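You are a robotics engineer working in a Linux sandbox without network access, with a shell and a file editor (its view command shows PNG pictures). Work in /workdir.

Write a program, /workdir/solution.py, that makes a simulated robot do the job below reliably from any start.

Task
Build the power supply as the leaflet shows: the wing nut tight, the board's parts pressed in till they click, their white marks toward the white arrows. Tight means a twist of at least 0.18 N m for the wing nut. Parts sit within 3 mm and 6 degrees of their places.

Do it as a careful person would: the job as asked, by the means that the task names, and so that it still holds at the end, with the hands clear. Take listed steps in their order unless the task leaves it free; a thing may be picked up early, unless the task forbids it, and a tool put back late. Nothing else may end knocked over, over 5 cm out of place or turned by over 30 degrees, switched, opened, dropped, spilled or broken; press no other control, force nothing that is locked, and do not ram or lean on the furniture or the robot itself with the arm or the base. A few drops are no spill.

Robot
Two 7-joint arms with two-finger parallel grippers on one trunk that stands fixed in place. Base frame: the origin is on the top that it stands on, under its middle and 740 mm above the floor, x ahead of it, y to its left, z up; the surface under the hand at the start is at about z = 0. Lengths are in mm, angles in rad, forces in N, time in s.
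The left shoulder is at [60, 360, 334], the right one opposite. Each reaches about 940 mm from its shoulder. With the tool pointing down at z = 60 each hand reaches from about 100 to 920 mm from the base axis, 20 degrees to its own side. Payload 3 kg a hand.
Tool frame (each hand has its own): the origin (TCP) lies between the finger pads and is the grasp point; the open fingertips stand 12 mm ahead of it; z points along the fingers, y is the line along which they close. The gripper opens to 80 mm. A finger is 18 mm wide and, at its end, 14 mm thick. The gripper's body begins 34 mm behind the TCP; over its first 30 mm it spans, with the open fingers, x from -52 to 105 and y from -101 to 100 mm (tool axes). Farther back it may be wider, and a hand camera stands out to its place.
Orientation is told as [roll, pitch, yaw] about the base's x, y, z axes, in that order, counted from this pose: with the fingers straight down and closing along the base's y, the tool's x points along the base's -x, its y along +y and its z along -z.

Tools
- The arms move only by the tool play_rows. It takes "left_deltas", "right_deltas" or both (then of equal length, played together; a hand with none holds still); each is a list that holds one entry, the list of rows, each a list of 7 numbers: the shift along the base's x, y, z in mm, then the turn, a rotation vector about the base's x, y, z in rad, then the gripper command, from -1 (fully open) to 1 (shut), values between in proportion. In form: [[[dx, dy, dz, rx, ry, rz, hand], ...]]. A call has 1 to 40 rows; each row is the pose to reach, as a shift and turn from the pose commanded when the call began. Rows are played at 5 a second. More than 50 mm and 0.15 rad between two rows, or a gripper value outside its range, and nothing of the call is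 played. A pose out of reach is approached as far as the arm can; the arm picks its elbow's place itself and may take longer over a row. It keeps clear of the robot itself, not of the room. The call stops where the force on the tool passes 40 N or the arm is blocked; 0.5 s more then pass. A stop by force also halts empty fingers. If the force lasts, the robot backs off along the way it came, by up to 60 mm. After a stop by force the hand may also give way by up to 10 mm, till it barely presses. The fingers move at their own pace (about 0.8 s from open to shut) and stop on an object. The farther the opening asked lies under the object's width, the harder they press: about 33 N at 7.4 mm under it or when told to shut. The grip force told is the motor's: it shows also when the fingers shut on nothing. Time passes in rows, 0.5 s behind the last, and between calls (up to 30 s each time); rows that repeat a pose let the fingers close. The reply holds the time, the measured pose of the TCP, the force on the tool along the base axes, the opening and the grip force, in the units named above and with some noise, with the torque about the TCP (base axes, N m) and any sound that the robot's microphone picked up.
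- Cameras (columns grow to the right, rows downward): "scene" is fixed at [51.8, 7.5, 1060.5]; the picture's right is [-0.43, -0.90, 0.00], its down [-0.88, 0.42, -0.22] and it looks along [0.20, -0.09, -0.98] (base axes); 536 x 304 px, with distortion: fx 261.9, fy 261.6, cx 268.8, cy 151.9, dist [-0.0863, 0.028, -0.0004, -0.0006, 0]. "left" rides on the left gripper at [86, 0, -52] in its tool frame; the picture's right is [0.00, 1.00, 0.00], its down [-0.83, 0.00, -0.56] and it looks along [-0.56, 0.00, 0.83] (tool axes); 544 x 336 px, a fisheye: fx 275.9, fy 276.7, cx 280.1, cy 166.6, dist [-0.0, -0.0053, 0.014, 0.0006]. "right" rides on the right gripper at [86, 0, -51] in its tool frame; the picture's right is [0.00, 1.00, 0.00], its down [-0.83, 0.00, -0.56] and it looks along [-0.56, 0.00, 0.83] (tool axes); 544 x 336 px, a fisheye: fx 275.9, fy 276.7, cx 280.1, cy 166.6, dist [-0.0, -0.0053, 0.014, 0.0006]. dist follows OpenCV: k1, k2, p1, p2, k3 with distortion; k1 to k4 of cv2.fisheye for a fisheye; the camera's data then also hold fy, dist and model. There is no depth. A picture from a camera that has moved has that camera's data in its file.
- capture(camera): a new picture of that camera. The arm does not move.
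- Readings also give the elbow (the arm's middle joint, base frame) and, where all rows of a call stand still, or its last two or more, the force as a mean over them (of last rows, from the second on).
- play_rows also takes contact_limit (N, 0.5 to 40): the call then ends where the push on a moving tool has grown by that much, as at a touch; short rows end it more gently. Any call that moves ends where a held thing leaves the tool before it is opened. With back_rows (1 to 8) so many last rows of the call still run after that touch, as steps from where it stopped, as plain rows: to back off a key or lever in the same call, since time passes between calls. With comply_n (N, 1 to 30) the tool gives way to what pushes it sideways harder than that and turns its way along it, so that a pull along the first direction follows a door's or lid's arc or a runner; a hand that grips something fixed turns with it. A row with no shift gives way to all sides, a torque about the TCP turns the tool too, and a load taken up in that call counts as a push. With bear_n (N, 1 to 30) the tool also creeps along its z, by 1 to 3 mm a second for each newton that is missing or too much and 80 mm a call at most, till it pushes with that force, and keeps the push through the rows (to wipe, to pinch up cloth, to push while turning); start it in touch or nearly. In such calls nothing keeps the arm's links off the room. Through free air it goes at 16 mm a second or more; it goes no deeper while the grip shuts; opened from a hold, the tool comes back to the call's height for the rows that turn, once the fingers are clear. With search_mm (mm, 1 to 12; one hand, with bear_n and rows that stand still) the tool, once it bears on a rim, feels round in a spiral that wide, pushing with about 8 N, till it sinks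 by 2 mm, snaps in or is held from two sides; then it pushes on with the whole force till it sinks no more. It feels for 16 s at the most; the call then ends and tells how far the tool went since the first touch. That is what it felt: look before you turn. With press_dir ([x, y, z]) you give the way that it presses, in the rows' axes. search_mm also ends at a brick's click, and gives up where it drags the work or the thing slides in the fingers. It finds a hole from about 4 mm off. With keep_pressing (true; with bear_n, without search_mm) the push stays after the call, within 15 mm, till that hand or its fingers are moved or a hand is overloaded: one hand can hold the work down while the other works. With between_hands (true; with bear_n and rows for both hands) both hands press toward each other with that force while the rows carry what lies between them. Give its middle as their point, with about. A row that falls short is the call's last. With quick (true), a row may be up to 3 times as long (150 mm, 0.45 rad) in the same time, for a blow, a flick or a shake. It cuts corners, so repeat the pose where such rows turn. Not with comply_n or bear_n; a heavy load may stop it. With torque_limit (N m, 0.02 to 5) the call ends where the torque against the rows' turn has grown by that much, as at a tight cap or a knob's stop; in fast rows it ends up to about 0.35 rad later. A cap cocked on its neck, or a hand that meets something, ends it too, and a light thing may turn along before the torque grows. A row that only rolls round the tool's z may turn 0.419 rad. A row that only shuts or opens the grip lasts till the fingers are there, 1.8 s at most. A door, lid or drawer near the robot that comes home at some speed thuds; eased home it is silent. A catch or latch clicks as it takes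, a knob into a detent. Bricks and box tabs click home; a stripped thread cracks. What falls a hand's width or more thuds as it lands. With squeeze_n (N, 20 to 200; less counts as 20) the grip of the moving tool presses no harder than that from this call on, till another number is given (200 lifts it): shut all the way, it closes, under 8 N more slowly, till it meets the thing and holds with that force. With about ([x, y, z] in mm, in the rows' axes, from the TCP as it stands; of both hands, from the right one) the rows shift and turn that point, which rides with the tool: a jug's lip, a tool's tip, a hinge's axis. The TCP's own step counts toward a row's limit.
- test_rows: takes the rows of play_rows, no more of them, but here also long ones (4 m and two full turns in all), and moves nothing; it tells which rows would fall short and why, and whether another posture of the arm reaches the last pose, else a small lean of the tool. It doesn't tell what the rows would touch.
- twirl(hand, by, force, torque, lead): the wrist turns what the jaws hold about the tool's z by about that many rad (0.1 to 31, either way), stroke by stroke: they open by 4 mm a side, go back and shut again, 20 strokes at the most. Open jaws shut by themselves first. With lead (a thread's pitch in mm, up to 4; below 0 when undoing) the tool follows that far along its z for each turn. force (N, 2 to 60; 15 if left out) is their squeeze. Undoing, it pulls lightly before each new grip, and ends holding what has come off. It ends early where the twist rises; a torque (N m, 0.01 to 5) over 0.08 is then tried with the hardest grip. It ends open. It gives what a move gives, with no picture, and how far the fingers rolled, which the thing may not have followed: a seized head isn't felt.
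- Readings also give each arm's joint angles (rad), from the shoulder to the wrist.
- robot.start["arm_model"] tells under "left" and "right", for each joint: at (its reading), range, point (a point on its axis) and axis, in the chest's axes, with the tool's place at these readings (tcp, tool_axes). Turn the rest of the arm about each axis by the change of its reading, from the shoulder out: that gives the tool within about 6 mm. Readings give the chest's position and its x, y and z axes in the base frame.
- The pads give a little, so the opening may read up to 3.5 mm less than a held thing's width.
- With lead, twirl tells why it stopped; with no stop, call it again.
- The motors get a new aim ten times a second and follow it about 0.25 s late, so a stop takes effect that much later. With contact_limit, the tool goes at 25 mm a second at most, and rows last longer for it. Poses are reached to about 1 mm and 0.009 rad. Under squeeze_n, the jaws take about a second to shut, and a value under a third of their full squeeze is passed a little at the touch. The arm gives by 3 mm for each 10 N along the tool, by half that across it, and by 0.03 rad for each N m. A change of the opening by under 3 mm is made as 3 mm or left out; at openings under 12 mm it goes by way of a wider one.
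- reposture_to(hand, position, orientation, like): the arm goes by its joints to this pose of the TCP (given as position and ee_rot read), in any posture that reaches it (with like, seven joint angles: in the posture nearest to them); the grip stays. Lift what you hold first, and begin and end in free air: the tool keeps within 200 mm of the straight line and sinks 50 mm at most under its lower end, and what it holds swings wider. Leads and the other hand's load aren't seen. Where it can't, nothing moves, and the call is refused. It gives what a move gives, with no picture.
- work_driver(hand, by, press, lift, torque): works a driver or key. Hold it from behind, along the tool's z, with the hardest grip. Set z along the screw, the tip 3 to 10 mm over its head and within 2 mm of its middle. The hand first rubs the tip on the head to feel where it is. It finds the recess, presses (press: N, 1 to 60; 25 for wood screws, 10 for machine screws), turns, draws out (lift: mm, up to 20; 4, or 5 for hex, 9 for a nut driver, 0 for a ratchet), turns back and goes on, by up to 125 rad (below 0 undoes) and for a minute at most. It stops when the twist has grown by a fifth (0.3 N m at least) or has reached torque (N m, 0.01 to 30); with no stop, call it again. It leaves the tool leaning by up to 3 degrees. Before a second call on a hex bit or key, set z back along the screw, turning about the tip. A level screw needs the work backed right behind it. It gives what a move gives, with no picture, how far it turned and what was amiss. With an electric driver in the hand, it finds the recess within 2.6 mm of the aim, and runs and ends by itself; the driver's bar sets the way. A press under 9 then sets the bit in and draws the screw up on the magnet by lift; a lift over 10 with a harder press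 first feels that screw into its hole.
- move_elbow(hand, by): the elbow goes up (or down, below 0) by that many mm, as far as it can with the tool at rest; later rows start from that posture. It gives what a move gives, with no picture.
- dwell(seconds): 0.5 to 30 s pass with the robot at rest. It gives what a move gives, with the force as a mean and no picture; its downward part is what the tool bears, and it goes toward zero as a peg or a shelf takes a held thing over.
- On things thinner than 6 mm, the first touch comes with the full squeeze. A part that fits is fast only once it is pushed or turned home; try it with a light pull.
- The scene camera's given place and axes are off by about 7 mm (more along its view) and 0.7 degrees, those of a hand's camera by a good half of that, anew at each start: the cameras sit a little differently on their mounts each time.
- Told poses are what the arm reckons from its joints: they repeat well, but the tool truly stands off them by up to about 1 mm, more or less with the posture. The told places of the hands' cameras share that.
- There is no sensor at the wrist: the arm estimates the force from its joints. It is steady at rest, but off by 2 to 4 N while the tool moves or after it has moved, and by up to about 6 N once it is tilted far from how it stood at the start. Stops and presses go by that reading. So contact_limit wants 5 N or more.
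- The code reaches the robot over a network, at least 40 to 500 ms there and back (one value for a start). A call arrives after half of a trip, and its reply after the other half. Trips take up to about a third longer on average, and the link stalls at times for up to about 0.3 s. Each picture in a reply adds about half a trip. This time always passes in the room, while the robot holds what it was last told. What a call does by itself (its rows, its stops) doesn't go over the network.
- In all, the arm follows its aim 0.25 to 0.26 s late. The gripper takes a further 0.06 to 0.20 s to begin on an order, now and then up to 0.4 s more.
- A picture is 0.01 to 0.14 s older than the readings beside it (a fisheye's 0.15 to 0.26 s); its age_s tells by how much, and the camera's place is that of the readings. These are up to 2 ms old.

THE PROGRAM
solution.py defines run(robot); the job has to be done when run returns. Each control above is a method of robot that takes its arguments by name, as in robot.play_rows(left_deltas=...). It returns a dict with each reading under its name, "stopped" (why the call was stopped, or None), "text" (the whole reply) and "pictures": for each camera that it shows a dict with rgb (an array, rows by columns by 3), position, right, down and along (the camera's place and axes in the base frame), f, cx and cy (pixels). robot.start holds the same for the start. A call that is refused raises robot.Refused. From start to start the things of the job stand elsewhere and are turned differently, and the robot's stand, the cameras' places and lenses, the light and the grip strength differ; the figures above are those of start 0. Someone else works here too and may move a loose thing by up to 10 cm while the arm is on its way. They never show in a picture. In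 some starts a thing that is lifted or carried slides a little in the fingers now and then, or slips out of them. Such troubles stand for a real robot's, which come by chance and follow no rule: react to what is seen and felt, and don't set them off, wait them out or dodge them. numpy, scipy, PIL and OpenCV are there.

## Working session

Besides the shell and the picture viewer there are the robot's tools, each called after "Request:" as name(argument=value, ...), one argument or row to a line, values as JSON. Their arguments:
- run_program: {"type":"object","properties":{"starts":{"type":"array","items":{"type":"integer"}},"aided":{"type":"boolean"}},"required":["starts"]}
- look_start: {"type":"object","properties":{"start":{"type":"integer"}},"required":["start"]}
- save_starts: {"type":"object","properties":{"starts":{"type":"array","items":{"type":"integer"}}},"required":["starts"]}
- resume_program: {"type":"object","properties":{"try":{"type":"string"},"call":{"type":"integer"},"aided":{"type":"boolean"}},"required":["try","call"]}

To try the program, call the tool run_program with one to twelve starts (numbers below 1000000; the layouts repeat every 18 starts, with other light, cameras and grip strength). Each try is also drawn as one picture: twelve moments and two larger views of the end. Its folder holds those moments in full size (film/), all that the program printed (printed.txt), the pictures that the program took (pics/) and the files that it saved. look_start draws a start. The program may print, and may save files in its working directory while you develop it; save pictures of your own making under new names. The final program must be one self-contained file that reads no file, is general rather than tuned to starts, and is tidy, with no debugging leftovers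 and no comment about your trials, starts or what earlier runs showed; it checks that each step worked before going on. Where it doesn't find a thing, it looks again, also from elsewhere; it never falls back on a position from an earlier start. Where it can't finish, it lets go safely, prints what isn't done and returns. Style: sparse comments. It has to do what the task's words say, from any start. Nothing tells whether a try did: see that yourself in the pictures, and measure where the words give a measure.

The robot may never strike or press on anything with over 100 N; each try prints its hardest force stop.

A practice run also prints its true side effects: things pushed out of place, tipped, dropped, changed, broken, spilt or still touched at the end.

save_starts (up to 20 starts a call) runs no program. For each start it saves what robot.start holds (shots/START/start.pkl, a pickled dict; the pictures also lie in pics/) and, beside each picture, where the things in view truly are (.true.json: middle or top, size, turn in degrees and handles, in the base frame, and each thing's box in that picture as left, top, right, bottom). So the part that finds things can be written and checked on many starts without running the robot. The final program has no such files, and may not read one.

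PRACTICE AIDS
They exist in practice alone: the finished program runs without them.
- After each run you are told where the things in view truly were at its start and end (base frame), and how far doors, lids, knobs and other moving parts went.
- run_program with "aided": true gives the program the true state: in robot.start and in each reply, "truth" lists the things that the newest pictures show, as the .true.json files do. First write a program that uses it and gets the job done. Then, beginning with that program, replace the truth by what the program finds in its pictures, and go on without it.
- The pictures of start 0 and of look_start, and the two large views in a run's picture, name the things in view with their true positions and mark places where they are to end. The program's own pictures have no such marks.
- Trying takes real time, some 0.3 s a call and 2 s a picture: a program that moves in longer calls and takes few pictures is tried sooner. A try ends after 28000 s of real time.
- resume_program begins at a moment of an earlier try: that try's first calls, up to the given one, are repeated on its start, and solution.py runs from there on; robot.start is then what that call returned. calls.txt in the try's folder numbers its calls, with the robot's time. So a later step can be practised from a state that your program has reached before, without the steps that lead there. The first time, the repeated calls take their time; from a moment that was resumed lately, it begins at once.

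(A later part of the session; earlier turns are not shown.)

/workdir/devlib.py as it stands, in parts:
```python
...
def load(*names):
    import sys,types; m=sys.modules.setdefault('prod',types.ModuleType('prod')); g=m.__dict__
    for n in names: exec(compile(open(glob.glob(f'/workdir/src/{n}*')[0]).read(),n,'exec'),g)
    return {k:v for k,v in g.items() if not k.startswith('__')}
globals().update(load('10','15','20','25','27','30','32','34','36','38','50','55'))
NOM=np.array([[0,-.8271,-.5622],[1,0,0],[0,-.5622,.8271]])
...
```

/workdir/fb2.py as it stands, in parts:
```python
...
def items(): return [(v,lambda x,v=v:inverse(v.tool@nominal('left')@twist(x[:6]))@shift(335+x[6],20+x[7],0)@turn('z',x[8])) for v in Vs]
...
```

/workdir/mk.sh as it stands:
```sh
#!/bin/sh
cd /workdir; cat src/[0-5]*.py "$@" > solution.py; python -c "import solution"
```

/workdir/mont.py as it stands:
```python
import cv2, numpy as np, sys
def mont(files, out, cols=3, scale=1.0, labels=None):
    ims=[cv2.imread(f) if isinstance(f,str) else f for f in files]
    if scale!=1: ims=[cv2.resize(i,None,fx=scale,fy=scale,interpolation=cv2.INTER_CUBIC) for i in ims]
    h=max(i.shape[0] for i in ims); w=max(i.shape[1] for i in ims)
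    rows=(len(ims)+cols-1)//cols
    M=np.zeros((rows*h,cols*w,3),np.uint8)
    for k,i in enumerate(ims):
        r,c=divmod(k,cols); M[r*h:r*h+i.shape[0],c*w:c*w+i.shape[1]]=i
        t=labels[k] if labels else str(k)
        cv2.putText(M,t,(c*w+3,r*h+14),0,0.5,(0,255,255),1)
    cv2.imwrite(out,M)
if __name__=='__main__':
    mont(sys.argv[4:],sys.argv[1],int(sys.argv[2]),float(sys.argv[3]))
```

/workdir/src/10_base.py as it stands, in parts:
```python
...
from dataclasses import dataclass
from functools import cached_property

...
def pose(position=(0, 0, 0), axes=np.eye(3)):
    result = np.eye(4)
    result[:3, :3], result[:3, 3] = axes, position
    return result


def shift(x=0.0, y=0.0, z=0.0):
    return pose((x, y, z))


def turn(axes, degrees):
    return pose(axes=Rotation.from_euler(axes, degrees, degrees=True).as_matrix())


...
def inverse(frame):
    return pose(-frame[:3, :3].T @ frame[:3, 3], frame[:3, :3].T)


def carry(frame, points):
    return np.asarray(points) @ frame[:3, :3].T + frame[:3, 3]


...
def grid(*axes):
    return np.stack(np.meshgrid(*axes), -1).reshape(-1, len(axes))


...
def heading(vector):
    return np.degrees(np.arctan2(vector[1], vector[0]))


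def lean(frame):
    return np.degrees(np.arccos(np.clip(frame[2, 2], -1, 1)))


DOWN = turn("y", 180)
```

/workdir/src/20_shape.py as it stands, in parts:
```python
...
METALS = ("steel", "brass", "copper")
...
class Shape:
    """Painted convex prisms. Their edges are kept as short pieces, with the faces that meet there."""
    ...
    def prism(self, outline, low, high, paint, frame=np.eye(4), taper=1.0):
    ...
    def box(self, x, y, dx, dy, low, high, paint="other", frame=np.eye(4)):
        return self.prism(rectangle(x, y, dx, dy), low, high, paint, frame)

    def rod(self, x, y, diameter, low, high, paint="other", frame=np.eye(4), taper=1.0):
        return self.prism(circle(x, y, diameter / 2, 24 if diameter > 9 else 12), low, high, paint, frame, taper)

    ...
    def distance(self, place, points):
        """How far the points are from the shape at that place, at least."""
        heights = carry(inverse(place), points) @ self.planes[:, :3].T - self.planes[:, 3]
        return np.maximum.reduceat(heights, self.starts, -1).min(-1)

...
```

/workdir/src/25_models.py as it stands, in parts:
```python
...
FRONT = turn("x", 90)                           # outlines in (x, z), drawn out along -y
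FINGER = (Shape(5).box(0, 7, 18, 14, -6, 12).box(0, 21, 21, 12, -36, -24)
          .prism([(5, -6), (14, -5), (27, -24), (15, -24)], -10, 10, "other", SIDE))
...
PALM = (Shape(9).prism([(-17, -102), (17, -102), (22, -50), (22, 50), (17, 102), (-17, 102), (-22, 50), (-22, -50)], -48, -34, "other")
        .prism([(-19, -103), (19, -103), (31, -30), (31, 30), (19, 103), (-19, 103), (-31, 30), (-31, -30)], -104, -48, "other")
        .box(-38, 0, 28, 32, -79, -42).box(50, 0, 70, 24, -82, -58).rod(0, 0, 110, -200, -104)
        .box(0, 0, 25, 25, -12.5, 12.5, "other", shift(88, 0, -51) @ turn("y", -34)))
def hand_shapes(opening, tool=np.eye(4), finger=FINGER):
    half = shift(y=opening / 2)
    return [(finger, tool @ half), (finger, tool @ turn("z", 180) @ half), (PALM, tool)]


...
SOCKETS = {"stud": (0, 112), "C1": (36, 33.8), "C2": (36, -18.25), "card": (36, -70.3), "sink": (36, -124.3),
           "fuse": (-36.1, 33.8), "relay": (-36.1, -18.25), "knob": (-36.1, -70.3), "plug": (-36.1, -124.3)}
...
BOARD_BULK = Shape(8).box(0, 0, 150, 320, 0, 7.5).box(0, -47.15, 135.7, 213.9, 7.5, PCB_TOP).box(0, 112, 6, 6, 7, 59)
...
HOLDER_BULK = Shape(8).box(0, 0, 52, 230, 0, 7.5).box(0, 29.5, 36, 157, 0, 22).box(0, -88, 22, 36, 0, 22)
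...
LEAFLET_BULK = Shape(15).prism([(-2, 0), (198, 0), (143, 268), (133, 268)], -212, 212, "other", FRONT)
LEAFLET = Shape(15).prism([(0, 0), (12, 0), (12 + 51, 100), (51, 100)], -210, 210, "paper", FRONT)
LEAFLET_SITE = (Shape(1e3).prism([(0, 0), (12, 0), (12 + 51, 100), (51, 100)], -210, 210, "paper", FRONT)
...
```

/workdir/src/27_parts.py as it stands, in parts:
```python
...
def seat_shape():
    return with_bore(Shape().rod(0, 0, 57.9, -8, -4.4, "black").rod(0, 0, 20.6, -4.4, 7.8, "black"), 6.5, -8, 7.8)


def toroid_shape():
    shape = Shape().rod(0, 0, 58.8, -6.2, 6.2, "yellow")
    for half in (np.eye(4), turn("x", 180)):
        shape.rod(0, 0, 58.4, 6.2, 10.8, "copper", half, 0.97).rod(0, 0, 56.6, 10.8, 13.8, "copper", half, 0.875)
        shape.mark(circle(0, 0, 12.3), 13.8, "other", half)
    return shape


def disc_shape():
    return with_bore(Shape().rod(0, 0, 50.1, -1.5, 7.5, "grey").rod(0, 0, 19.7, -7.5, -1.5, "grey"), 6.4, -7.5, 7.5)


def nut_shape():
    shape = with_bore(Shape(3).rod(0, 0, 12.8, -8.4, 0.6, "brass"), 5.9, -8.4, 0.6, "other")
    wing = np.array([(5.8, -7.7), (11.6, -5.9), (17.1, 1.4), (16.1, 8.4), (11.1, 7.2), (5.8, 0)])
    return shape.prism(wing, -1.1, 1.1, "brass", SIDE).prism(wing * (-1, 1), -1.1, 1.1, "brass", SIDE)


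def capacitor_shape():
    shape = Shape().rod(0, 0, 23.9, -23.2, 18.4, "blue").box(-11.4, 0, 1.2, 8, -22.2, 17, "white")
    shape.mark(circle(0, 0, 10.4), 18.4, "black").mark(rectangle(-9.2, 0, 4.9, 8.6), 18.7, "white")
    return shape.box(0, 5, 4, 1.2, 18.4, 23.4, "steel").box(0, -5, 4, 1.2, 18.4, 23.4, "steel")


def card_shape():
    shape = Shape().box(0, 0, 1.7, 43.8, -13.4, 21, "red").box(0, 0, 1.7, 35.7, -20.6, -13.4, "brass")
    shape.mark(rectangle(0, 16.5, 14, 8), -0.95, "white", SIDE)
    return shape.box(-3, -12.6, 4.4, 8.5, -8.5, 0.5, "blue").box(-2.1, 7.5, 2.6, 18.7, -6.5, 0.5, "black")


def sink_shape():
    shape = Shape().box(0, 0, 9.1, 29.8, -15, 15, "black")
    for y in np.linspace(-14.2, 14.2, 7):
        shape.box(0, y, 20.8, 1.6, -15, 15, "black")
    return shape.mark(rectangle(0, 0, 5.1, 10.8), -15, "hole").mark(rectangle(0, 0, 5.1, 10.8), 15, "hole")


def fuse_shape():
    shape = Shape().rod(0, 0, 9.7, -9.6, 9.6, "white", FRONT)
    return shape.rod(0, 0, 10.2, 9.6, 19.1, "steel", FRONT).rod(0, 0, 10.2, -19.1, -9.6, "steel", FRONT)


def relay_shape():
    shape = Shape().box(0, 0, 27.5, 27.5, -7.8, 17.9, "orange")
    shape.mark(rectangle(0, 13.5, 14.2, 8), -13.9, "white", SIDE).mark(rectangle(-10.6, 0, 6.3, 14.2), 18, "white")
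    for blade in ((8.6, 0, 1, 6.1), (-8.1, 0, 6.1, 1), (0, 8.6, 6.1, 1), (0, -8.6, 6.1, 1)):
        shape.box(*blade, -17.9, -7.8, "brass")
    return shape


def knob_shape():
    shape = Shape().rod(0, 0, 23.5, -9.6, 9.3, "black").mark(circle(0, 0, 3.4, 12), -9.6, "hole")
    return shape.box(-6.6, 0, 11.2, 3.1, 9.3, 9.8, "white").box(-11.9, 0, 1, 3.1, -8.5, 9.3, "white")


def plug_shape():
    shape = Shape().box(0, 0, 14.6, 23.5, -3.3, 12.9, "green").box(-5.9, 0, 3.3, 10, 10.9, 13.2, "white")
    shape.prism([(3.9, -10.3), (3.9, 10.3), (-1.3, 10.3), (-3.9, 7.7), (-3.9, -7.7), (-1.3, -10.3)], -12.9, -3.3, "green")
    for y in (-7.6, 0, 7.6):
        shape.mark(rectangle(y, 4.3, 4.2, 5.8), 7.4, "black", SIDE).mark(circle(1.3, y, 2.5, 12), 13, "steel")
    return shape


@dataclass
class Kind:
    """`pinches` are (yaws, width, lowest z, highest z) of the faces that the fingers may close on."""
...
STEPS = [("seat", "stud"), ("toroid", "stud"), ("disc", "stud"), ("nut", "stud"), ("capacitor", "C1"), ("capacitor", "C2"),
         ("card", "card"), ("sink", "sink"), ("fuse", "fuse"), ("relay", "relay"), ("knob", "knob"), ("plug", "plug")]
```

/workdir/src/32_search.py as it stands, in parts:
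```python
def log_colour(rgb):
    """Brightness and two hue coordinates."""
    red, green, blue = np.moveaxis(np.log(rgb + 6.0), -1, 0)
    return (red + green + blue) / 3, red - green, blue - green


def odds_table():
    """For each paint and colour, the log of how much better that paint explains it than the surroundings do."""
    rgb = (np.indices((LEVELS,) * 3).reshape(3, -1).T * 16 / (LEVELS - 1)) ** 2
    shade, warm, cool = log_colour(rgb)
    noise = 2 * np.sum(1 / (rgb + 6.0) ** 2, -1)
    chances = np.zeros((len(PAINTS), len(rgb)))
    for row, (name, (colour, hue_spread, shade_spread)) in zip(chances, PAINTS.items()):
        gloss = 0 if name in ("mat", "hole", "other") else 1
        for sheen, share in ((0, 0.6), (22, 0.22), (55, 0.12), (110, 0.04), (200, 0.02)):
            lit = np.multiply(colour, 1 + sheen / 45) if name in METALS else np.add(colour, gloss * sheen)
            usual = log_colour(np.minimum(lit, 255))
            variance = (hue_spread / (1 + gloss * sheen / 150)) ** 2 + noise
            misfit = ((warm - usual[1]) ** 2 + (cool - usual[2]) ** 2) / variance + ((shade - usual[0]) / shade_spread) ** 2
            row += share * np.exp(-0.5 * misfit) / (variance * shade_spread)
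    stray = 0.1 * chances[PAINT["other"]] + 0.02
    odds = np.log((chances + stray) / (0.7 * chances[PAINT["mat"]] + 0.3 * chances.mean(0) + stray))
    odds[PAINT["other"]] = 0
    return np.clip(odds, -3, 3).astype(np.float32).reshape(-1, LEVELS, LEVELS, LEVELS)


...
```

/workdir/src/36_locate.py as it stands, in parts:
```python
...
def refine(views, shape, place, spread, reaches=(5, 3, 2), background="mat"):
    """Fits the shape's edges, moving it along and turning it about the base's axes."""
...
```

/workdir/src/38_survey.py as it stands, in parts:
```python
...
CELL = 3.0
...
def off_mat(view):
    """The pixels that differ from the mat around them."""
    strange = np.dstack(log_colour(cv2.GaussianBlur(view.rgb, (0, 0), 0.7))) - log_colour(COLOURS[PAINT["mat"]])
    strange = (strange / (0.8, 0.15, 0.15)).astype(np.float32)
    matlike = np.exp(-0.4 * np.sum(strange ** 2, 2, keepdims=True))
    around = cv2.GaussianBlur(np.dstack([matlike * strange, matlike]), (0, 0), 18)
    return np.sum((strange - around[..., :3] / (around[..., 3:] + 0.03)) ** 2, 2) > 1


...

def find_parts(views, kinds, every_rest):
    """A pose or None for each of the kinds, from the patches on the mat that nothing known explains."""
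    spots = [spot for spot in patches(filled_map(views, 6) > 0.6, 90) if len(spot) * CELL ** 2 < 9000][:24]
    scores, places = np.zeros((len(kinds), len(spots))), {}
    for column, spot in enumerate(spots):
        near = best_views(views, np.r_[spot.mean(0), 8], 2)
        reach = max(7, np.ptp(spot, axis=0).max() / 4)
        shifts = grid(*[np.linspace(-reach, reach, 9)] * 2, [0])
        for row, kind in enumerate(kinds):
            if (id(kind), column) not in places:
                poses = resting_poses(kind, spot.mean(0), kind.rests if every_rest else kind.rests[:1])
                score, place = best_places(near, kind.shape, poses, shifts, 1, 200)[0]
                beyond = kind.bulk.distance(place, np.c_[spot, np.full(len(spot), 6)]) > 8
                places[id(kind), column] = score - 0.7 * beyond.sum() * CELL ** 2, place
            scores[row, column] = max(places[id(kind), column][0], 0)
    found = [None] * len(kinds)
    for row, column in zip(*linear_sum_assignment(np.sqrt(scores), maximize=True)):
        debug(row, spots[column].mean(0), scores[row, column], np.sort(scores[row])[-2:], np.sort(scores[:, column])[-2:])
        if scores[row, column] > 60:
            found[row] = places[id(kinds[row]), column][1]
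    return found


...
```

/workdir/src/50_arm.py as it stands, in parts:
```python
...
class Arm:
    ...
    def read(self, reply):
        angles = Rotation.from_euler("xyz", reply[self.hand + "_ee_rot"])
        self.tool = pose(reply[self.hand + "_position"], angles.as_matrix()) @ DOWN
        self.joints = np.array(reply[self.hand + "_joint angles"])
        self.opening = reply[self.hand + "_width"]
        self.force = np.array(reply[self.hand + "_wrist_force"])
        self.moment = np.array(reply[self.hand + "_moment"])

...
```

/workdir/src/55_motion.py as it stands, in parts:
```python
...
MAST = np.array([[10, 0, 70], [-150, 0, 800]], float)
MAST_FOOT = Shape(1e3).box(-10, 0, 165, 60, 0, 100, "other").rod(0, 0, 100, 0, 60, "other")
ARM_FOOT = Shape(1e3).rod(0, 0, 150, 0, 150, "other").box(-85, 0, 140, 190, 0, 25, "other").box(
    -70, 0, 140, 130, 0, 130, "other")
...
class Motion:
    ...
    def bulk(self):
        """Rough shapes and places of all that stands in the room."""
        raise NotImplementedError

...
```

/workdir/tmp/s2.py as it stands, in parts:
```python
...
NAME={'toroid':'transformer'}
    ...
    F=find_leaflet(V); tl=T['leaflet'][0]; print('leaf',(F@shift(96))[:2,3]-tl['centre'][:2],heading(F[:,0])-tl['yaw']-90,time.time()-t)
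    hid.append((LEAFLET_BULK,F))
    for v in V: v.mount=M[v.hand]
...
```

View /workdir/tmp/a.png

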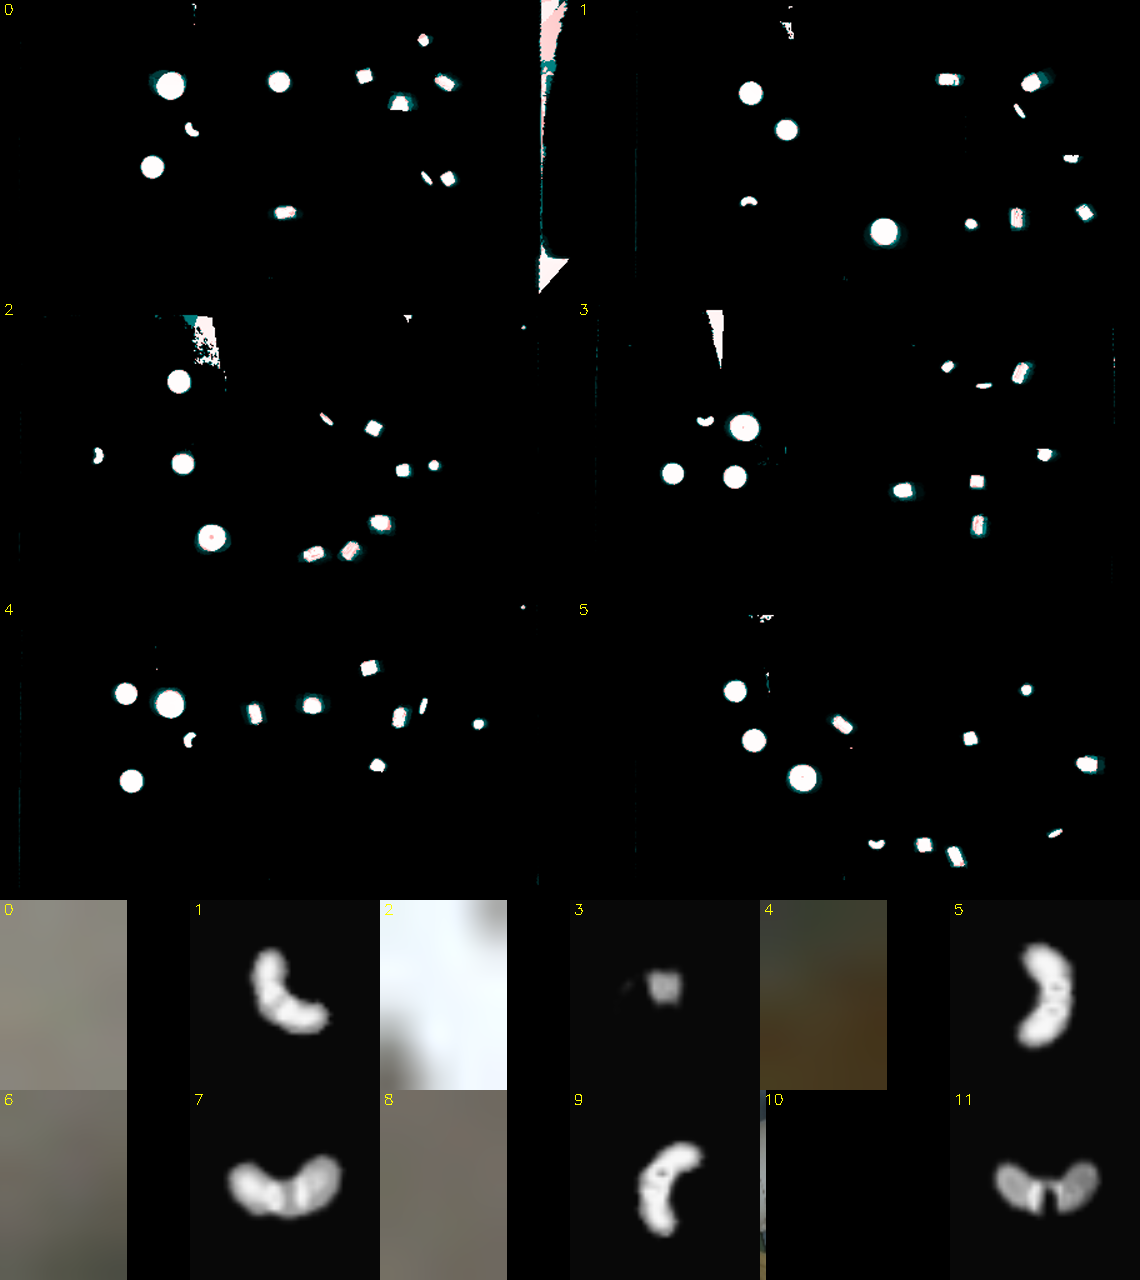

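```bash
cd /workdir; python - <<'E'
s=open('src/32_search.py').read()
s=s.replace("np.multiply(colour, 1 + sheen / 45)","np.multiply(colour, 1 + sheen / 28)").replace("((0, 0.6), (22, 0.22), (55, 0.12), (110, 0.04), (200, 0.02))","((0, 0.55), (22, 0.22), (55, 0.12), (110, 0.06), (200, 0.05))")
s=s.replace("            usual = log_colour(np.minimum(lit, 255))\n","            usual = log_colour(np.minimum(lit, 255))\n            share *= 0.2 if sheen > 100 and name not in METALS else 1\n")
open('src/32_search.py','w').write(s)
s=open('src/38_survey.py').read()
s=s.replace("np.exp(-0.4 * np.sum(strange","np.exp(-0.5 * np.sum(strange").replace("around[..., 3:] + 0.03","around[..., 3:] + 0.12")
old=s[s.index("                beyond = kind"):s.index("            scores[row, column] = max")]
new='''                places[id(kind), column] = score * overlap(kind, place, spot) ** 2, place
'''
s=s.replace(old,new)
s=s.replace("def find_parts(",'''def overlap(kind, place, spot):
    """The share that a patch and the part's footprint have in common."""
    def covered(points):
        return np.min([kind.bulk.distance(place, np.c_[points, np.full(len(points), z)]) for z in (3, 8)], 0) < 2.5

    common = covered(spot).sum()
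    return common / (len(spot) + covered(place[:2, 3] + CELL * grid(*[np.arange(-14, 15)] * 2)).sum() - common)


def find_parts(''')
open('src/38_survey.py','w').write(s)
s=open('src/25_models.py').read()
s=s.replace('LEAFLET = Shape','LEAFLET_SHADE = Shape(1e3).prism([(-6, 0), (260, 0), (143, 280), (120, 280)], -232, 232, "other", FRONT)\nLEAFLET = Shape')
open('src/25_models.py','w').write(s)
E
sed -i 's/LEAFLET_BULK/LEAFLET_SHADE/g' tmp/s2.py; python tmp/s2.py 7 2 | cut -c1-220; python tmp/s2.py 9 11 15 16 | grep '^\['
```

```text
  . board 55235.21
board [-0.23  2.38  0.  ] -0.34607065494359884 1.8989291191101074
  . leaflet 41500.24
leaf [-2.01 10.32] -1.0 2.6297295093536377
  . holder 8309.9
holder [-0.59 -0.65] -0.5162454815965276 3.8666841983795166
  . 0 [317.3  322.47] 3553.12 [1123.53 3553.12] [3553.12 4183.53]
  . 1 [512.02 278.63] 3536.43 [   0.   3536.43] [ 166.14 3536.43]
  . 2 [521.61  18.12] 3644.08 [3644.08 4183.53] [1123.53 3644.08]
  . 3 [405.95 229.81] 189.21 [159.35 189.21] [ 97.28 189.21]
  . 4 [ 519.52 -379.25] 387.97 [387.97 423.52] [387.97 387.97]
  . 5 [208.69   3.91] 423.52 [387.97 423.52] [423.52 423.52]
  . 6 [ 535.45 -186.46] 1095.06 [1055.4  1095.06] [ 545.48 1095.06]
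  . 7 [ 290.79 -335.79] 220.43 [ 97.28 220.43] [  0.   220.43]
  . 8 [ 468.16 -272.69] 618.35 [166.14 618.35] [159.35 618.35]
  . 9 [ 622.43 -328.2 ] 261.81 [261.81 545.48] [  0.   261.81]
  . 10 [ 289.67 -386.84] 1194.46 [   0.   1194.46] [   0.   1194.46]
[('seat', 0.9), ('toroid', 1.7), ('disc', 1.9), ('nut', 2.3), ('capacitor', 1.9), ('capacitor', 2.7), ('sink', 0.9), ('fuse', 1.3), ('relay', 4.6), ('knob', 2.9), ('plug', 1.4)] 8.036559581756592
  . board 49815.98
board [-5.38 -3.73  0.  ] -0.48655940728956804 1.9057154655456543
  . leaflet 42365.66
leaf [-4.01 -0.32] 0.0 2.647489309310913
  . holder 6859.87
holder [-1.96 -1.46] 0.03323617117213473 3.921245813369751
  . 0 [381.11 258.64] 3387.53 [1341.92 3387.53] [3387.53 3885.52]
  . 1 [291.44 141.19] 2028.62 [   0.   2028.62] [  91.42 2028.62]
  . 2 [499.02 302.91] 4410.39 [3885.52 4410.39] [1341.92 4410.39]
  . 3 [131.91 -35.64] 136.82 [ 57.68 136.82] [135.45 136.82]
  . 4 [418.09  46.77] 686.86 [359.82 686.86] [686.86 686.86]
  . 5 [ 102.6 -225.6] 359.82 [359.82 686.86] [359.82 359.82]
  . 6 [ 130.35 -149.77] 1533.36 [ 743.8  1533.36] [ 479.07 1533.36]
  . 7 [ 157.72 -465.  ] 183.57 [135.45 183.57] [  0.   183.57]
  . 8 [ 324.   -540.93] 605.7 [ 91.42 605.7 ] [ 57.68 605.7 ]
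  . 9 [ 502.92 -395.04] 570.91 [479.07 570.91] [  7.24 570.91]
  . 10 [ 385.99 -260.54] 1326.23 [   0.   1326.23] [   0.   1326.23]
[('seat', 0.4), ('toroid', 1.9), ('disc', 2.3), ('nut', 1.4), ('capacitor', 1.9), ('capacitor', 2.1), ('sink', 1.9), ('fuse', 3.3), ('relay', 4.1), ('knob', 2.2), ('plug', 1.6)] 9.227248430252075
[('seat', 1.2), ('toroid', 2.7), ('disc', 2.1), ('nut', 1.2), ('capacitor', 7.9), ('capacitor', 1.6), ('sink', 3.3), ('fuse', 0.3), ('relay', 3.7), ('knob', 1.5), ('plug', 6.0)] 8.158926010131836
[('seat', 2.5), ('toroid', 3.0), ('disc', 1.5), ('nut', 1.1), ('capacitor', 2.0), ('capacitor', 3.1), ('sink', 1.4), ('fuse', 3.6), ('relay', 2.1), ('knob', 0.4), ('plug', 0.7)] 8.666261911392212
[('seat', 1.7), ('toroid', 2.0), ('disc', 1.6), ('nut', 1.9), ('capacitor', 2.1), ('capacitor', 5.4), ('sink', 975.8), ('fuse', 3.4), ('relay', 2.0), ('knob', 286.8), ('plug', 1.8)] 9.047157764434814
[('seat', 1.7), ('toroid', 1.2), ('disc', 1.4), ('nut', 1.4), ('capacitor', 1.2), ('capacitor', 1.2), ('sink', 1.9), ('fuse', 0.8), ('relay', 2.5), ('knob', 1.6), ('plug', 1.2)] 8.287057161331177
```

```bash
cd /workdir; python - <<'E'
s=open('src/38_survey.py').read()
s=s.replace("""                places[id(kind), column] = score * overlap(kind, place, spot) ** 2, place
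""","""                score *= overlap(kind, place, spot) ** 2
                if score > 30:
                    score *= refine(near, kind.shape, place, (2, 2, 1, 0.03, 0.03, 0.15), (3, 2, 1))[1]
                places[id(kind), column] = score, place
""").replace("if scores[row, column] > 60","if scores[row, column] > 30")
open('src/38_survey.py','w').write(s)
E
python tmp/s2.py 15 7 | cut -c1-220; python tmp/s2.py 9 11 16 2 | grep '^\['
```

```text
  . board 55488.7
board [-1.17 -1.33  0.  ] -0.001270275170455204 2.112351179122925
  . leaflet 46508.95
leaf [-4.06 -1.35] 0.0 2.9166853427886963
  . holder 9717.32
holder [-1.37  0.52] 0.47881084884849656 4.281111717224121
  . 0 [293.39 304.48] 2215.66 [ 663.73 2215.66] [2097.38 2215.66]
  . 1 [411.83 281.63] 1660.93 [   0.   1660.93] [  19.2  1660.93]
  . 2 [301.78 452.87] 3814.46 [2097.38 3814.46] [ 663.73 3814.46]
  . 3 [427.28 374.4 ] 313.69 [ 30.   313.69] [  0.   313.69]
  . 4 [ 178.83 -279.05] 163.76 [163.76 411.99] [163.76 163.76]
  . 5 [ 543.13 -379.62] 411.99 [163.76 411.99] [411.99 411.99]
  . 6 [ 282.98 -275.94] 685.6 [242.02 685.6 ] [317.67 685.6 ]
  . 7 [ 512.23 -292.31] 113.7 [ 27.78 113.7 ] [  0.  113.7]
  . 8 [261.08 -99.02] 422.15 [ 19.2  422.15] [ 30.   422.15]
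  . 9 [ 558.7  -206.65] 158.98 [158.98 317.67] [  0.   158.98]
  . 10 [ 346.97 -438.9 ] 645.83 [  0.   645.83] [  0.   645.83]
[('seat', 1.7), ('toroid', 2.0), ('disc', 1.6), ('nut', 1.9), ('capacitor', 5.4), ('capacitor', 2.1), ('sink', 1.4), ('fuse', 3.4), ('relay', 2.0), ('knob', 4.2), ('plug', 1.8)] 10.20905613899231
  . board 55235.21
board [-0.23  2.38  0.  ] -0.34607065494359884 2.0267059803009033
  . leaflet 41500.24
leaf [-2.01 10.32] -1.0 2.7929530143737793
  . holder 8309.9
holder [-0.59 -0.65] -0.5162454815965276 4.082638502120972
  . 0 [317.3  322.47] 3235.28 [ 606.47 3235.28] [1973.02 3235.28]
  . 1 [512.02 278.63] 2794.48 [   0.   2794.48] [  56.75 2794.48]
  . 2 [521.61  18.12] 3140.8 [1973.02 3140.8 ] [ 606.47 3140.8 ]
  . 3 [405.95 229.81] 144.31 [ 66.52 144.31] [ 37.59 144.31]
  . 4 [208.69   3.91] 284.8 [229.04 284.8 ] [284.8 284.8]
  . 5 [ 519.52 -379.25] 229.04 [229.04 284.8 ] [229.04 229.04]
  . 6 [ 535.45 -186.46] 720.72 [285.26 720.72] [236.37 720.72]
  . 7 [ 290.79 -335.79] 159.64 [ 37.59 159.64] [  0.   159.64]
  . 8 [ 468.16 -272.69] 221.21 [ 56.75 221.21] [ 66.52 221.21]
  . 9 [ 622.43 -328.2 ] 166.54 [166.54 236.37] [  0.   166.54]
  . 10 [ 289.67 -386.84] 680.7 [  0.  680.7] [  0.  680.7]
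[('seat', 0.9), ('toroid', 1.7), ('disc', 1.9), ('nut', 2.3), ('capacitor', 2.7), ('capacitor', 1.9), ('sink', 0.9), ('fuse', 1.3), ('relay', 4.6), ('knob', 2.9), ('plug', 1.4)] 8.989210844039917
[('seat', 1.2), ('toroid', 2.7), ('disc', 2.1), ('nut', 1.2), ('capacitor', 7.9), ('capacitor', 1.6), ('sink', 3.3), ('fuse', 0.3), ('relay', 3.7), ('knob', 1.5), ('plug', 6.0)] 9.23497986793518
[('seat', 2.5), ('toroid', 3.0), ('disc', 1.5), ('nut', 1.1), ('capacitor', 2.0), ('capacitor', 3.1), ('sink', 1.4), ('fuse', 3.6), ('relay', 2.1), ('knob', 0.4), ('plug', 0.7)] 9.590574502944946
[('seat', 1.7), ('toroid', 1.2), ('disc', 1.4), ('nut', 1.4), ('capacitor', 1.2), ('capacitor', 1.2), ('sink', 1.9), ('fuse', 0.8), ('relay', 2.5), ('knob', 1.6), ('plug', 1.2)] 9.411314725875854
[('seat', 0.4), ('toroid', 1.9), ('disc', 2.3), ('nut', 1.4), ('capacitor', 1.9), ('capacitor', 2.1), ('sink', 1.9), ('fuse', 3.3), ('relay', 4.1), ('knob', 2.2), ('plug', 1.6)] 10.246526002883911
```

```bash
cd /workdir
python - <<'E'
s=open('src/27_parts.py').read()
a=s.index('@dataclass\nclass Kind')
s=s[:a]+'''@dataclass(eq=False)
class Kind:
    shape: Shape
    bulk: Shape
    rests: list             # ways to lie on the bench, the usual one first
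    pinches: list           # faces to close on: yaws, width between them, their half breadth, lowest z, highest z
    seated: float           # height of its middle when it is home
    travel: float           # from its first touch to home
    spins: tuple = (0,)     # turns about z that change only its marks
    alike: tuple = (np.eye(4),)
    round: bool = False


ANY_YAW, SQUARE = tuple(range(0, 360, 10)), (0, 90, 180, 270)
ACROSS_X, ACROSS_Y = (90, 270), (0, 180)
UPRIGHT, INVERTED, ON_BACK, ON_FACE, ON_EDGE = np.eye(4), turn("x", 180), turn("y", -90), turn("y", 90), turn("x", 90)
HALF_TURNS = (np.eye(4), turn("z", 180))
KINDS = {
    "seat": Kind(seat_shape(), Shape().rod(0, 0, 57.5, -8, -4.4).rod(0, 0, 20.4, -4.4, 7.8), [UPRIGHT, INVERTED @ turn("y", 28)],
                 [(ANY_YAW, 20.4, 0, -4, 7.8), (ANY_YAW, 57.5, 0, -8, -4.4)], 15.5, 51.5, round=True),
    "toroid": Kind(toroid_shape(), Shape().rod(0, 0, 58, -14, 14), [UPRIGHT, ON_FACE],
                   [(ANY_YAW, 58, 0, -7, 7)], 25, 48, alike=(UPRIGHT, INVERTED), round=True),
    "disc": Kind(disc_shape(), Shape().rod(0, 0, 50, -1.5, 7.5).rod(0, 0, 19.7, -7.5, -1.5), [UPRIGHT, INVERTED],
                 [(ANY_YAW, 50, 0, -1.5, 7.5)], 40.5, 26, round=True),
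    "nut": Kind(nut_shape(), nut_shape(), [ON_FACE, UPRIGHT, INVERTED],
                [(ACROSS_X, 12.8, 0, -8.4, 0.6), (ACROSS_Y, 34.2, 0, 0.5, 7)], 56.4, 11, alike=HALF_TURNS, round=True),
    "capacitor": Kind(capacitor_shape(), Shape().rod(0, 0, 24, -23.2, 18.4).box(0, 0, 4, 11, 18.4, 23.5), [ON_FACE, UPRIGHT],
                      [(ANY_YAW, 24, 0, -23, 18)], 39.2, 10.4, spins=ANY_YAW),
    "card": Kind(card_shape(), Shape().box(0, 0, 1.7, 44, -21, 21).box(-3, 0, 4.5, 34, -9, 7), [UPRIGHT, ON_FACE, ON_BACK],
                 [(ACROSS_X, 1.7, 20, 8, 21), (ACROSS_Y, 44, 0.8, -13, 21)], 41.1, 7.2, spins=(0, 180)),
    "sink": Kind(sink_shape(), Shape().box(0, 0, 21, 30, -15, 15), [ON_FACE, UPRIGHT, ON_EDGE],
                 [(ACROSS_X, 21, 15, -15, 15), (ACROSS_Y, 30, 10, -15, 15)], 31, 19.7,
                 alike=HALF_TURNS + (INVERTED, turn("y", 180))),
    "fuse": Kind(fuse_shape(), Shape().rod(0, 0, 10, -19, 19, "other", FRONT), [UPRIGHT],
                 [(ACROSS_X, 10, 9.5, 0, 0)], 29.6, 6, alike=HALF_TURNS),
    "relay": Kind(relay_shape(), Shape().box(0, 0, 27.5, 27.5, -8, 18).box(0, 0, 22, 18, -18, -8), [ON_FACE, UPRIGHT, INVERTED],
                  [(SQUARE, 27.5, 13, -7.8, 17.9)], 35.5, 10.1, spins=SQUARE),
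    "knob": Kind(knob_shape(), Shape().rod(0, 0, 23.5, -9.6, 9.8), [UPRIGHT, ON_FACE, INVERTED],
                 [(ANY_YAW, 23.5, 0, -9.6, 9.3)], 35.5, 13, spins=ANY_YAW),
    "plug": Kind(plug_shape(), Shape().box(0, 0, 14.6, 23.5, -3.3, 13.2).box(0, 0, 7.8, 20.6, -13, -3.3),
                 [ON_FACE, ON_EDGE, INVERTED],
                 [(ACROSS_X, 14.6, 11, -3.3, 12.9), (ACROSS_Y, 23.5, 7, -3.3, 12.9), (ACROSS_Y, 20.6, 2.5, -12.9, -3.3)],
                 30.1, 9.6, spins=(0, 180)),
}
'''+s[s.index('STEPS = '):]
open('src/27_parts.py','w').write(s)
E
cat > src/45_grasp.py <<'E'

# ---------------------------------------------------------------- grasps

@dataclass(eq=False)
class Grasp:
    tool: np.ndarray        # in the part's frame
    width: float
    cost: float
    opening: float = 0.0

    def backed(self, place, distance):
        return place @ self.tool @ shift(z=-distance)


@cache
def hand_points(opening):
    return np.vstack([carry(place, shape.ends[:, 0]) for shape, place in hand_shapes(opening)])


def hand_room(tool, opening, things):
    """The gap between the hand and the nearest of the things, if it is small."""
    points, room = carry(tool, hand_points(opening)), 30.0
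    for shape, place in things:
        if shape.distance(place, carry(tool, [(0, 0, -70)]))[0] > 170:
            continue
        room = min(room, shape.distance(place, points).min())
        theirs = carry(inverse(tool) @ place, shape.ends[:, 0])
        theirs = theirs[np.all(np.abs(theirs - (25, 0, -90)) < (95, 115, 115), 1)]
        if len(theirs):
            room = min(room, *(own.distance(frame, theirs).min() for own, frame in hand_shapes(opening)))
    return room


@cache
def all_grasps(kind):
    """Tool poses in the part's frame, widths and costs of the ways to pinch a part. Long contacts cost little."""
    tools, widths, costs = [], [], []
    for yaws, width, breadth, low, high in kind.pinches:
        face = grid(np.linspace(-breadth, breadth, 1 + 2 * int(breadth)), [0], np.linspace(low, high, 1 + 2 * int(high - low)))
        for tilt in range(-180, 180, 10):
            square = tilt in (0, -180)
            for level, depth in grid([(low + high) / 2] if square else np.arange(low - 5, high + 5.1, 2),
                                     np.arange(-20, 20, 0.5) if square else np.arange(0, 12, 1.5)):
                tool = shift(z=level) @ turn("y", tilt) @ DOWN @ shift(z=-depth)
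                touch = carry(inverse(tool), face)[:, ::2] - (0, 3)
                touch = touch[np.all(np.abs(touch) < 8.6, 1)]
                if len(touch) < 3 or hand_room(turn("z", yaws[0]) @ tool, width + 1.5, [(kind.bulk, np.eye(4))]) < 0.3:
                    continue
                span, margin = np.sqrt(12 * touch.var(0).sum()), 9 - np.abs(touch.mean(0)).max()
                cost = (max(15 - span, 0) / 7) ** 2 + (max(7 - margin, 0) / 3.5) ** 2
                tools += [turn("z", yaw) @ tool for yaw in yaws]
                widths, costs = widths + [width] * len(yaws), costs + [cost] * len(yaws)
    return np.array(tools), np.array(widths), np.array(costs)
E
sed -i 's/from functools import cached_property/from functools import cache, cached_property/' src/10_base.py
sed -i "s/'38','50'/'38','45','50'/" devlib.py
python - <<'E'
import time
from devlib import *
for n,k in KINDS.items():
    t=time.time(); g=all_grasps(k); print(n,len(g[0]),g[2].min(),round(time.time()-t,1))
E
```

```text
seat 82368 0.3626620766156688 3.0
toroid 120168 0.005279543149323222 2.9
disc 97128 0.6203063384662416 2.5
nut 10184 0.6203063384662416 2.8
capacitor 233496 0.0 7.8
card 13678 0.0 3.4
sink 23136 0.0 4.1
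fuse 3348 0.0 0.6
relay 19740 0.0 2.2
knob 147204 0.0 3.5
plug 16760 0.0 3.9
```

```bash
cd /workdir; cat > src/45_grasp.py <<'E'

# ---------------------------------------------------------------- grasps

class Field:
    """Distances to a shape, in a table."""

    def __init__(self, shape, step):
        self.low, self.step = shape.corners.min(0) - 12, step
        xs, ys, zs = (np.arange(low, high + 12 + step, step) for low, high in zip(self.low, shape.corners.max(0)))
        self.table = np.array([shape.distance(np.eye(4), grid([x], ys, zs)).reshape(len(ys), -1) for x in xs], np.float32)

    def distance(self, points):
        cells = np.clip(((points - self.low) / self.step + 0.5).astype(int), 0, np.array(self.table.shape) - 1)
        return self.table[cells[..., 0], cells[..., 1], cells[..., 2]]


PALM_FIELD, FINGER_FIELD = Field(PALM, 2.0), Field(FINGER, 0.5)


def hand_distance(points, opening):
    """How far points, given in the tool's frame, are from the hand."""
    mirrored = points.copy()
    mirrored[..., 1] = np.abs(points[..., 1]) - opening / 2
    return np.minimum(PALM_FIELD.distance(points), FINGER_FIELD.distance(mirrored))


@cache
def hand_points(opening):
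    points = np.vstack([carry(place, shape.ends[:, 0]) for shape, place in hand_shapes(opening)])
    return points[np.unique(np.rint(points / 2), axis=0, return_index=True)[1]]


def hand_room(tool, opening, things):
    """The gap between the hand and the nearest of the things, up to 10 mm."""
    points, room = carry(tool, hand_points(round(opening, 1))), 10.0
    for shape, place in things:
        if shape.distance(place, carry(tool, [(0, 0, -70)]))[0] < 170:
            theirs = carry(inverse(tool) @ place, shape.ends[:, 0])
            room = min(room, shape.distance(place, points).min(), hand_distance(theirs, opening).min())
    return room


@dataclass(eq=False)
class Grasp:
    tool: np.ndarray        # in the part's frame
    width: float
    cost: float
    way: tuple              # which pinch, yaw and tilt


@cache
def pinch_table(pinch, tilt):
    """Levels on the part's axis and depths in the jaws for a pinch, with costs. Long contacts cost little."""
    _, _, breadth, low, high = pinch
    face = grid(np.linspace(-breadth, breadth, 1 + 2 * int(breadth)), [0], np.linspace(low, high, 1 + 2 * int(high - low)))
    spots = (grid(np.arange(low - 9, high + 9, 0.5), [3]) if tilt % 180 == 0
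             else grid(np.arange(low - 6, high + 6.1, 1.5), np.arange(1.5, 11.6, 1.0)))
    rows = []
    for level, depth in spots:
        touch = carry(inverse(shift(z=level) @ turn("y", tilt) @ DOWN @ shift(z=3 - depth)), face)[:, ::2]
        touch = touch[np.all(np.abs(touch) < 8.6, 1)]
        if len(touch) > 2:
            span, margin = np.sqrt(12 * touch.var(0).sum()), 9 - np.abs(touch.mean(0)).max()
            rows.append((level, depth, (max(15 - span, 0) / 7) ** 2 + (max(8 - margin, 0) / 4) ** 2))
    return np.array(sorted(rows, key=lambda row: row[2])).reshape(-1, 3)


def grasps(kind, place, tilts, most_lean):
    """The pinches of a part at that place that come from above and clear the bench, cheapest first."""
    found = []
    for number, pinch in enumerate(kind.pinches):
        width = pinch[1]
        for yaw, tilt in grid(pinch[0], tilts):
            frame = turn("z", yaw) @ turn("y", tilt) @ DOWN
            upward = (place @ frame)[2, :3]
            leaning, slope = np.degrees([np.arccos(min(-upward[2], 1)), np.arcsin(min(abs(upward[1]), 1))])
            if leaning > most_lean or slope > (12 if len(pinch[0]) > 4 and lean(place) > 60 else 35):
                continue
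            rows = pinch_table(pinch, tilt)
            lowest = (hand_points(width + 7) @ upward).min()
            rows = rows[place[2, 3] + rows[:, 0] * place[2, 2] - rows[:, 1] * upward[2] + lowest > 0.6]
            for level, depth, cost in rows[np.unique(rows[:, 0], return_index=True)[1]]:
                found.append(Grasp(shift(z=level) @ frame @ shift(z=-depth), width,
                                   cost + 0.5 * (leaning / 45) ** 2 + (slope / 15) ** 2, (number, yaw, tilt)))
    return sorted(found, key=lambda grasp: grasp.cost)


def hands_apart(lift, finals):
    """The gaps between a hand that holds a part and another in each of the final grasps (all of one width)."""
    steps = inverse(lift.tool) @ np.array([final.tool for final in finals])
    gaps = []
    for own_play, their_play in ((0, HANDOVER_PLAY), (HANDOVER_PLAY, 0)):
        own, theirs = lift.width + own_play, finals[0].width + their_play
        for frames, moved, fixed in ((steps, theirs, own), (np.linalg.inv(steps), own, theirs)):
            points = hand_points(moved)
            points = points[points[:, 2] > -106] @ frames[:, :3, :3].transpose(0, 2, 1) + frames[:, None, :3, 3]
            gaps.append(hand_distance(points, fixed).min(1))
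    return np.min(gaps, 0)


HANDOVER_PLAY = 8
E
cat > src/60_bench.py <<'E'

# ---------------------------------------------------------------- what is known of the bench

@dataclass(eq=False)
class Part:
    name: str
    socket: str
    place: np.ndarray = None    # while it lies on the bench
    fitted: np.ndarray = None   # in the board's frame, once it is home

    @property
    def kind(self):
        return KINDS[self.name]


@dataclass
class Load:
    part: Part
    held: np.ndarray            # the part in the tool's frame
    width: float

    def ball(self):
        return np.r_[self.held[:3, 3], np.linalg.norm(self.part.kind.bulk.corners, axis=1).max()]


def crowding(room):
    return (max(5 - room, 0) / 3.5) ** 2


class Bench:
    """The places of the things, and the choice of grasps among them."""

    def __init__(self):
        self.parts = [Part(*step) for step in STEPS]
        self.board = self.leaflet = self.holder = None

    def things(self, but=None):
        if self.leaflet is None:
            return UNKNOWN_ROOM
        things = [(BOARD_BULK, self.board), (LEAFLET_BULK, self.leaflet), (WALL, shift(self.leaflet[0, 3] + 200))]
        things += [] if self.holder is None else [(HOLDER_BULK, self.holder)]
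        places = [(part, part.place if part.fitted is None else self.board @ part.fitted) for part in self.parts]
        return things + [(part.kind.bulk, place) for part, place in places if place is not None and part is not but]

    def homes(self, part, held):
        """The poses in which the part is home with the hand above it."""
        kind = part.kind
        middle = self.board @ shift(*SOCKETS[part.socket], kind.seated)
        homes = [middle @ alike for alike in kind.alike if (alike @ inverse(held))[2, 2] < -0.7]
        if kind.round and homes:
            start = heading((homes[0] @ inverse(held))[:, 1])
            homes = [shift(*middle[:3, 3]) @ turn("z", yaw - start) @ pose(axes=homes[0][:3, :3]) for yaw in range(0, 360, 30)]
        return homes

    def finals(self, part):
        """The grasps in which the part can be put home, each with the cost of how crowded it is there."""
        kind, things, rooms, found = part.kind, self.things(part), {}, []
        for alike in kind.alike[::2] if part.name == "sink" else kind.alike if part.name == "toroid" else [UPRIGHT]:
            for grasp in grasps(kind, shift(z=kind.seated) @ alike, (0, 180), 1):
                if grasp.cost > 5 or hand_room(grasp.tool, grasp.width + 1.5, [(kind.bulk, np.eye(4))]) < 0.2:
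                    continue
                best = 0
                for home in self.homes(part, inverse(grasp.tool)):
                    tool = home @ grasp.tool
                    key = (grasp.width, *np.round(tool[:3].ravel(), 2) + 0.0)
                    if key not in rooms:
                        rooms[key] = hand_room(tool, grasp.width + 7, things)
                    best = max(best, rooms[key])
                    if best > 5:
                        break
                if best > 0.8:
                    found.append(Grasp(grasp.tool, grasp.width, grasp.cost + crowding(best), grasp.way))
        return sorted(found, key=lambda grasp: grasp.cost)

    def approach(self, part, grasp):
        """The opening with which the hand gets to a grasp of a lying part, and the cost; None if it cannot."""
        tool, things = part.place @ grasp.tool, self.things(part) + FIXTURES
        if hand_room(grasp.tool, grasp.width + 1.5, [(part.kind.bulk, np.eye(4))]) < 0.2:
            return None
        options = []
        for play, cost in ((13, 0), (7, 0.5)):
            opening = grasp.width + play
            room = hand_room(tool, opening, things)
            if room > 1.5 and carry(tool, hand_points(opening))[:, 2].min() > 0.4:
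                room = min(room, *(hand_room(tool @ shift(z=-back), opening, things) for back in (15, 40)))
                options += [(cost + crowding(room), opening)] if room > 1.5 else []
                if room > 4:
                    break
        return min(options)[::-1] if options else None

    def lifts(self, part):
        return grasps(part.kind, part.place, range(-170, 181, 10), 52)

    def plans(self, part):
        """Ways to get the part into a final grasp: (cost, first grasp, its opening, the other hand's grasp or None)."""
        finals, plans = self.finals(part), {}
        for grasp in finals:
            if grasp.way not in plans and lean(part.place @ grasp.tool @ DOWN) < 35:
                way_in = self.approach(part, grasp)
                if way_in:
                    plans[grasp.way] = (grasp.cost + way_in[1], grasp, way_in[0], None)
        if plans:
            return sorted(plans.values(), key=lambda plan: plan[0])
        groups = [[final for final in finals if final.width == width] for width in {final.width for final in finals}]
        for lift in self.lifts(part):
            if lift.cost > min([plan[0] for plan in plans.values()], default=9) + 1:
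                break
            pairs = []
            for group in groups:
                square = [final for final in group if (final.way[1] - lift.way[1]) % 90 == 0]
                if square:
                    pairs += [(lift.cost + final.cost + crowding(room), final)
                              for final, room in zip(square, hands_apart(lift, square)) if room > 2]
            way_in = pairs and self.approach(part, lift)
            for cost, final in pairs if way_in else []:
                key = (lift.way, final.way)
                if cost + way_in[1] < plans.get(key, [np.inf])[0]:
                    plans[key] = (cost + way_in[1], lift, way_in[0], final)
        return sorted(plans.values(), key=lambda plan: plan[0])


WALL = Shape(1e3).box(100, 0, 200, 3000, 0, 2000)
UNKNOWN_ROOM = [(Shape(1e3).box(700, 0, 600, 3000, 0, 275).box(300, 0, 600, 1300, 0, 65), np.eye(4)), (WALL, shift(680))]
FIXTURES = [(MAST_FOOT, np.eye(4)), (ARM_FOOT, shift(60, 360)), (ARM_FOOT, shift(60, -360))]
E
sed -i "s/'50','55'/'50','55','60'/" devlib.py; sed -i 's/src\/\[0-5\]/src\/[0-8]/' mk.sh
sed -i 's/^MAST_FOOT = Shape(1e3)/MAST_FOOT = Shape(12)/; s/^ARM_FOOT = Shape(1e3)/ARM_FOOT = Shape(12)/' src/55_motion.py
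python - <<'E'
import json,glob
f=sorted(glob.glob('/workdir/shots/7/pics/*.true.json')); print(f)
d=json.load(open(f[-1])); print(json.dumps(d)[:1500])
import pickle
L=pickle.load(open('/workdir/runs/011_start7/log.pkl','rb')); print([t for t in L[0]['truth'] if 'relay' in t['name'] or 'capac' in t['name']])
E
```

```text
['/workdir/shots/7/pics/000_left.true.json', '/workdir/shots/7/pics/000_right.true.json', '/workdir/shots/7/pics/000_scene.true.json']
{"time_s": 0.0, "things": [{"name": "transformer seat", "centre": [318.0, 323.0, 8.0], "size": [58.0, 58.0, 16.0], "yaw": -49.0, "tilt": 0, "foot_top_z": [0.0, 16.0], "box": [198, 113, 212, 121]}, {"name": "toroid transformer", "centre": [511.0, 280.0, 14.0], "size": [58.0, 58.0, 28.0], "yaw": 80.0, "tilt": 0, "foot_top_z": [0.0, 28.0], "box": [245, 103, 259, 115]}, {"name": "clamp disc", "centre": [520.0, 19.0, 8.0], "size": [50.0, 50.0, 15.0], "yaw": -156.0, "tilt": 0, "foot_top_z": [0.0, 15.0], "box": [276, 138, 289, 148]}, {"name": "wing nut", "centre": [406.0, 229.0, 7.0], "size": [34.0, 14.0, 17.0], "yaw": 41.0, "tilt": 90, "foot_top_z": [0.0, 14.0]}, {"name": "can capacitor", "centre": [520.0, -375.0, 13.0], "size": [25.0, 25.0, 47.0], "yaw": 55.0, "tilt": 90, "foot_top_z": [0.0, 25.0], "box": [343, 215, 353, 233]}, {"name": "can capacitor", "centre": [211.0, 0.0, 13.0], "size": [25.0, 25.0, 47.0], "yaw": -83.0, "tilt": 90, "foot_top_z": [0.0, 25.0], "box": [194, 164, 206, 177]}, {"name": "regulator card", "centre": [422.0, -278.0, 35.0], "size": [44.0, 6.0, 42.0], "yaw": -93.0, "tilt": 2, "foot_top_z": [14.0, 56.0], "box": [297, 195, 305, 213]}, {"name": "heat sink", "centre": [535.0, -186.0, 11.0], "size": [30.0, 21.0, 30.0], "yaw": 18.0, "tilt": 90, "foot_top_z": [0.0, 21.0], "box": [309, 172, 323, 185]}, {"name":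 "cartridge fuse", "centre": [292.0, -335.0, 5.0], "size": [38.0, 10.0, 10.0], "yaw": 38.0, "tilt": 0, "foot_top_z": [0.0, 10.0], "box": [261, 238, 271, 25
[{'name': 'can capacitor', 'centre': [520.0, -375.0, 13.0], 'size': [25.0, 25.0, 47.0], 'yaw': 55.0, 'tilt': 90, 'foot_top_z': [0.0, 25.0]}, {'name': 'can capacitor', 'centre': [211.0, 0.0, 13.0], 'size': [25.0, 25.0, 47.0], 'yaw': -83.0, 'tilt': 90, 'foot_top_z': [0.0, 25.0]}, {'name': 'plug-in relay', 'centre': [464.0, -274.0, 18.0], 'size': [28.0, 28.0, 36.0], 'yaw': -7.0, 'tilt': 90, 'foot_top_z': [0.0, 37.0]}]
```

```bash
cd /workdir; cat >> tmp/s2.py <<'E'
    for n,p in zip(names,P):
        t=min(T[NAME.get(n,n)],key=lambda t:np.linalg.norm(p[:3,3]-t['centre']))
        if t['tilt']>45: print('ZZ',n,round((heading(p[:,2])-t['yaw']+180)%360-180),p[2,:3])
        elif n=='fuse': print('ZZ',n,round((heading(p[:,0])-t['yaw']+180)%360-180))
E
python tmp/s2.py 16 2 | grep ZZ
```

```text
ZZ nut -98 [-1.  0.  0.]
ZZ capacitor -3 [-1.  0.  0.]
ZZ capacitor 1 [-1.  0.  0.]
ZZ sink -178 [-1.  0.  0.]
ZZ fuse -89
ZZ relay 8 [-1.  0.  0.]
ZZ plug 90 [-1.  0.  0.]
ZZ nut -92 [-1.  0.  0.]
ZZ capacitor -4 [-1.  0.  0.]
ZZ capacitor -7 [-1.  0.  0.]
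ZZ sink -2 [-1.  0.  0.]
ZZ fuse -87
ZZ relay -178 [-1.  0.  0.]
ZZ plug -89 [-1.  0.  0.]
```

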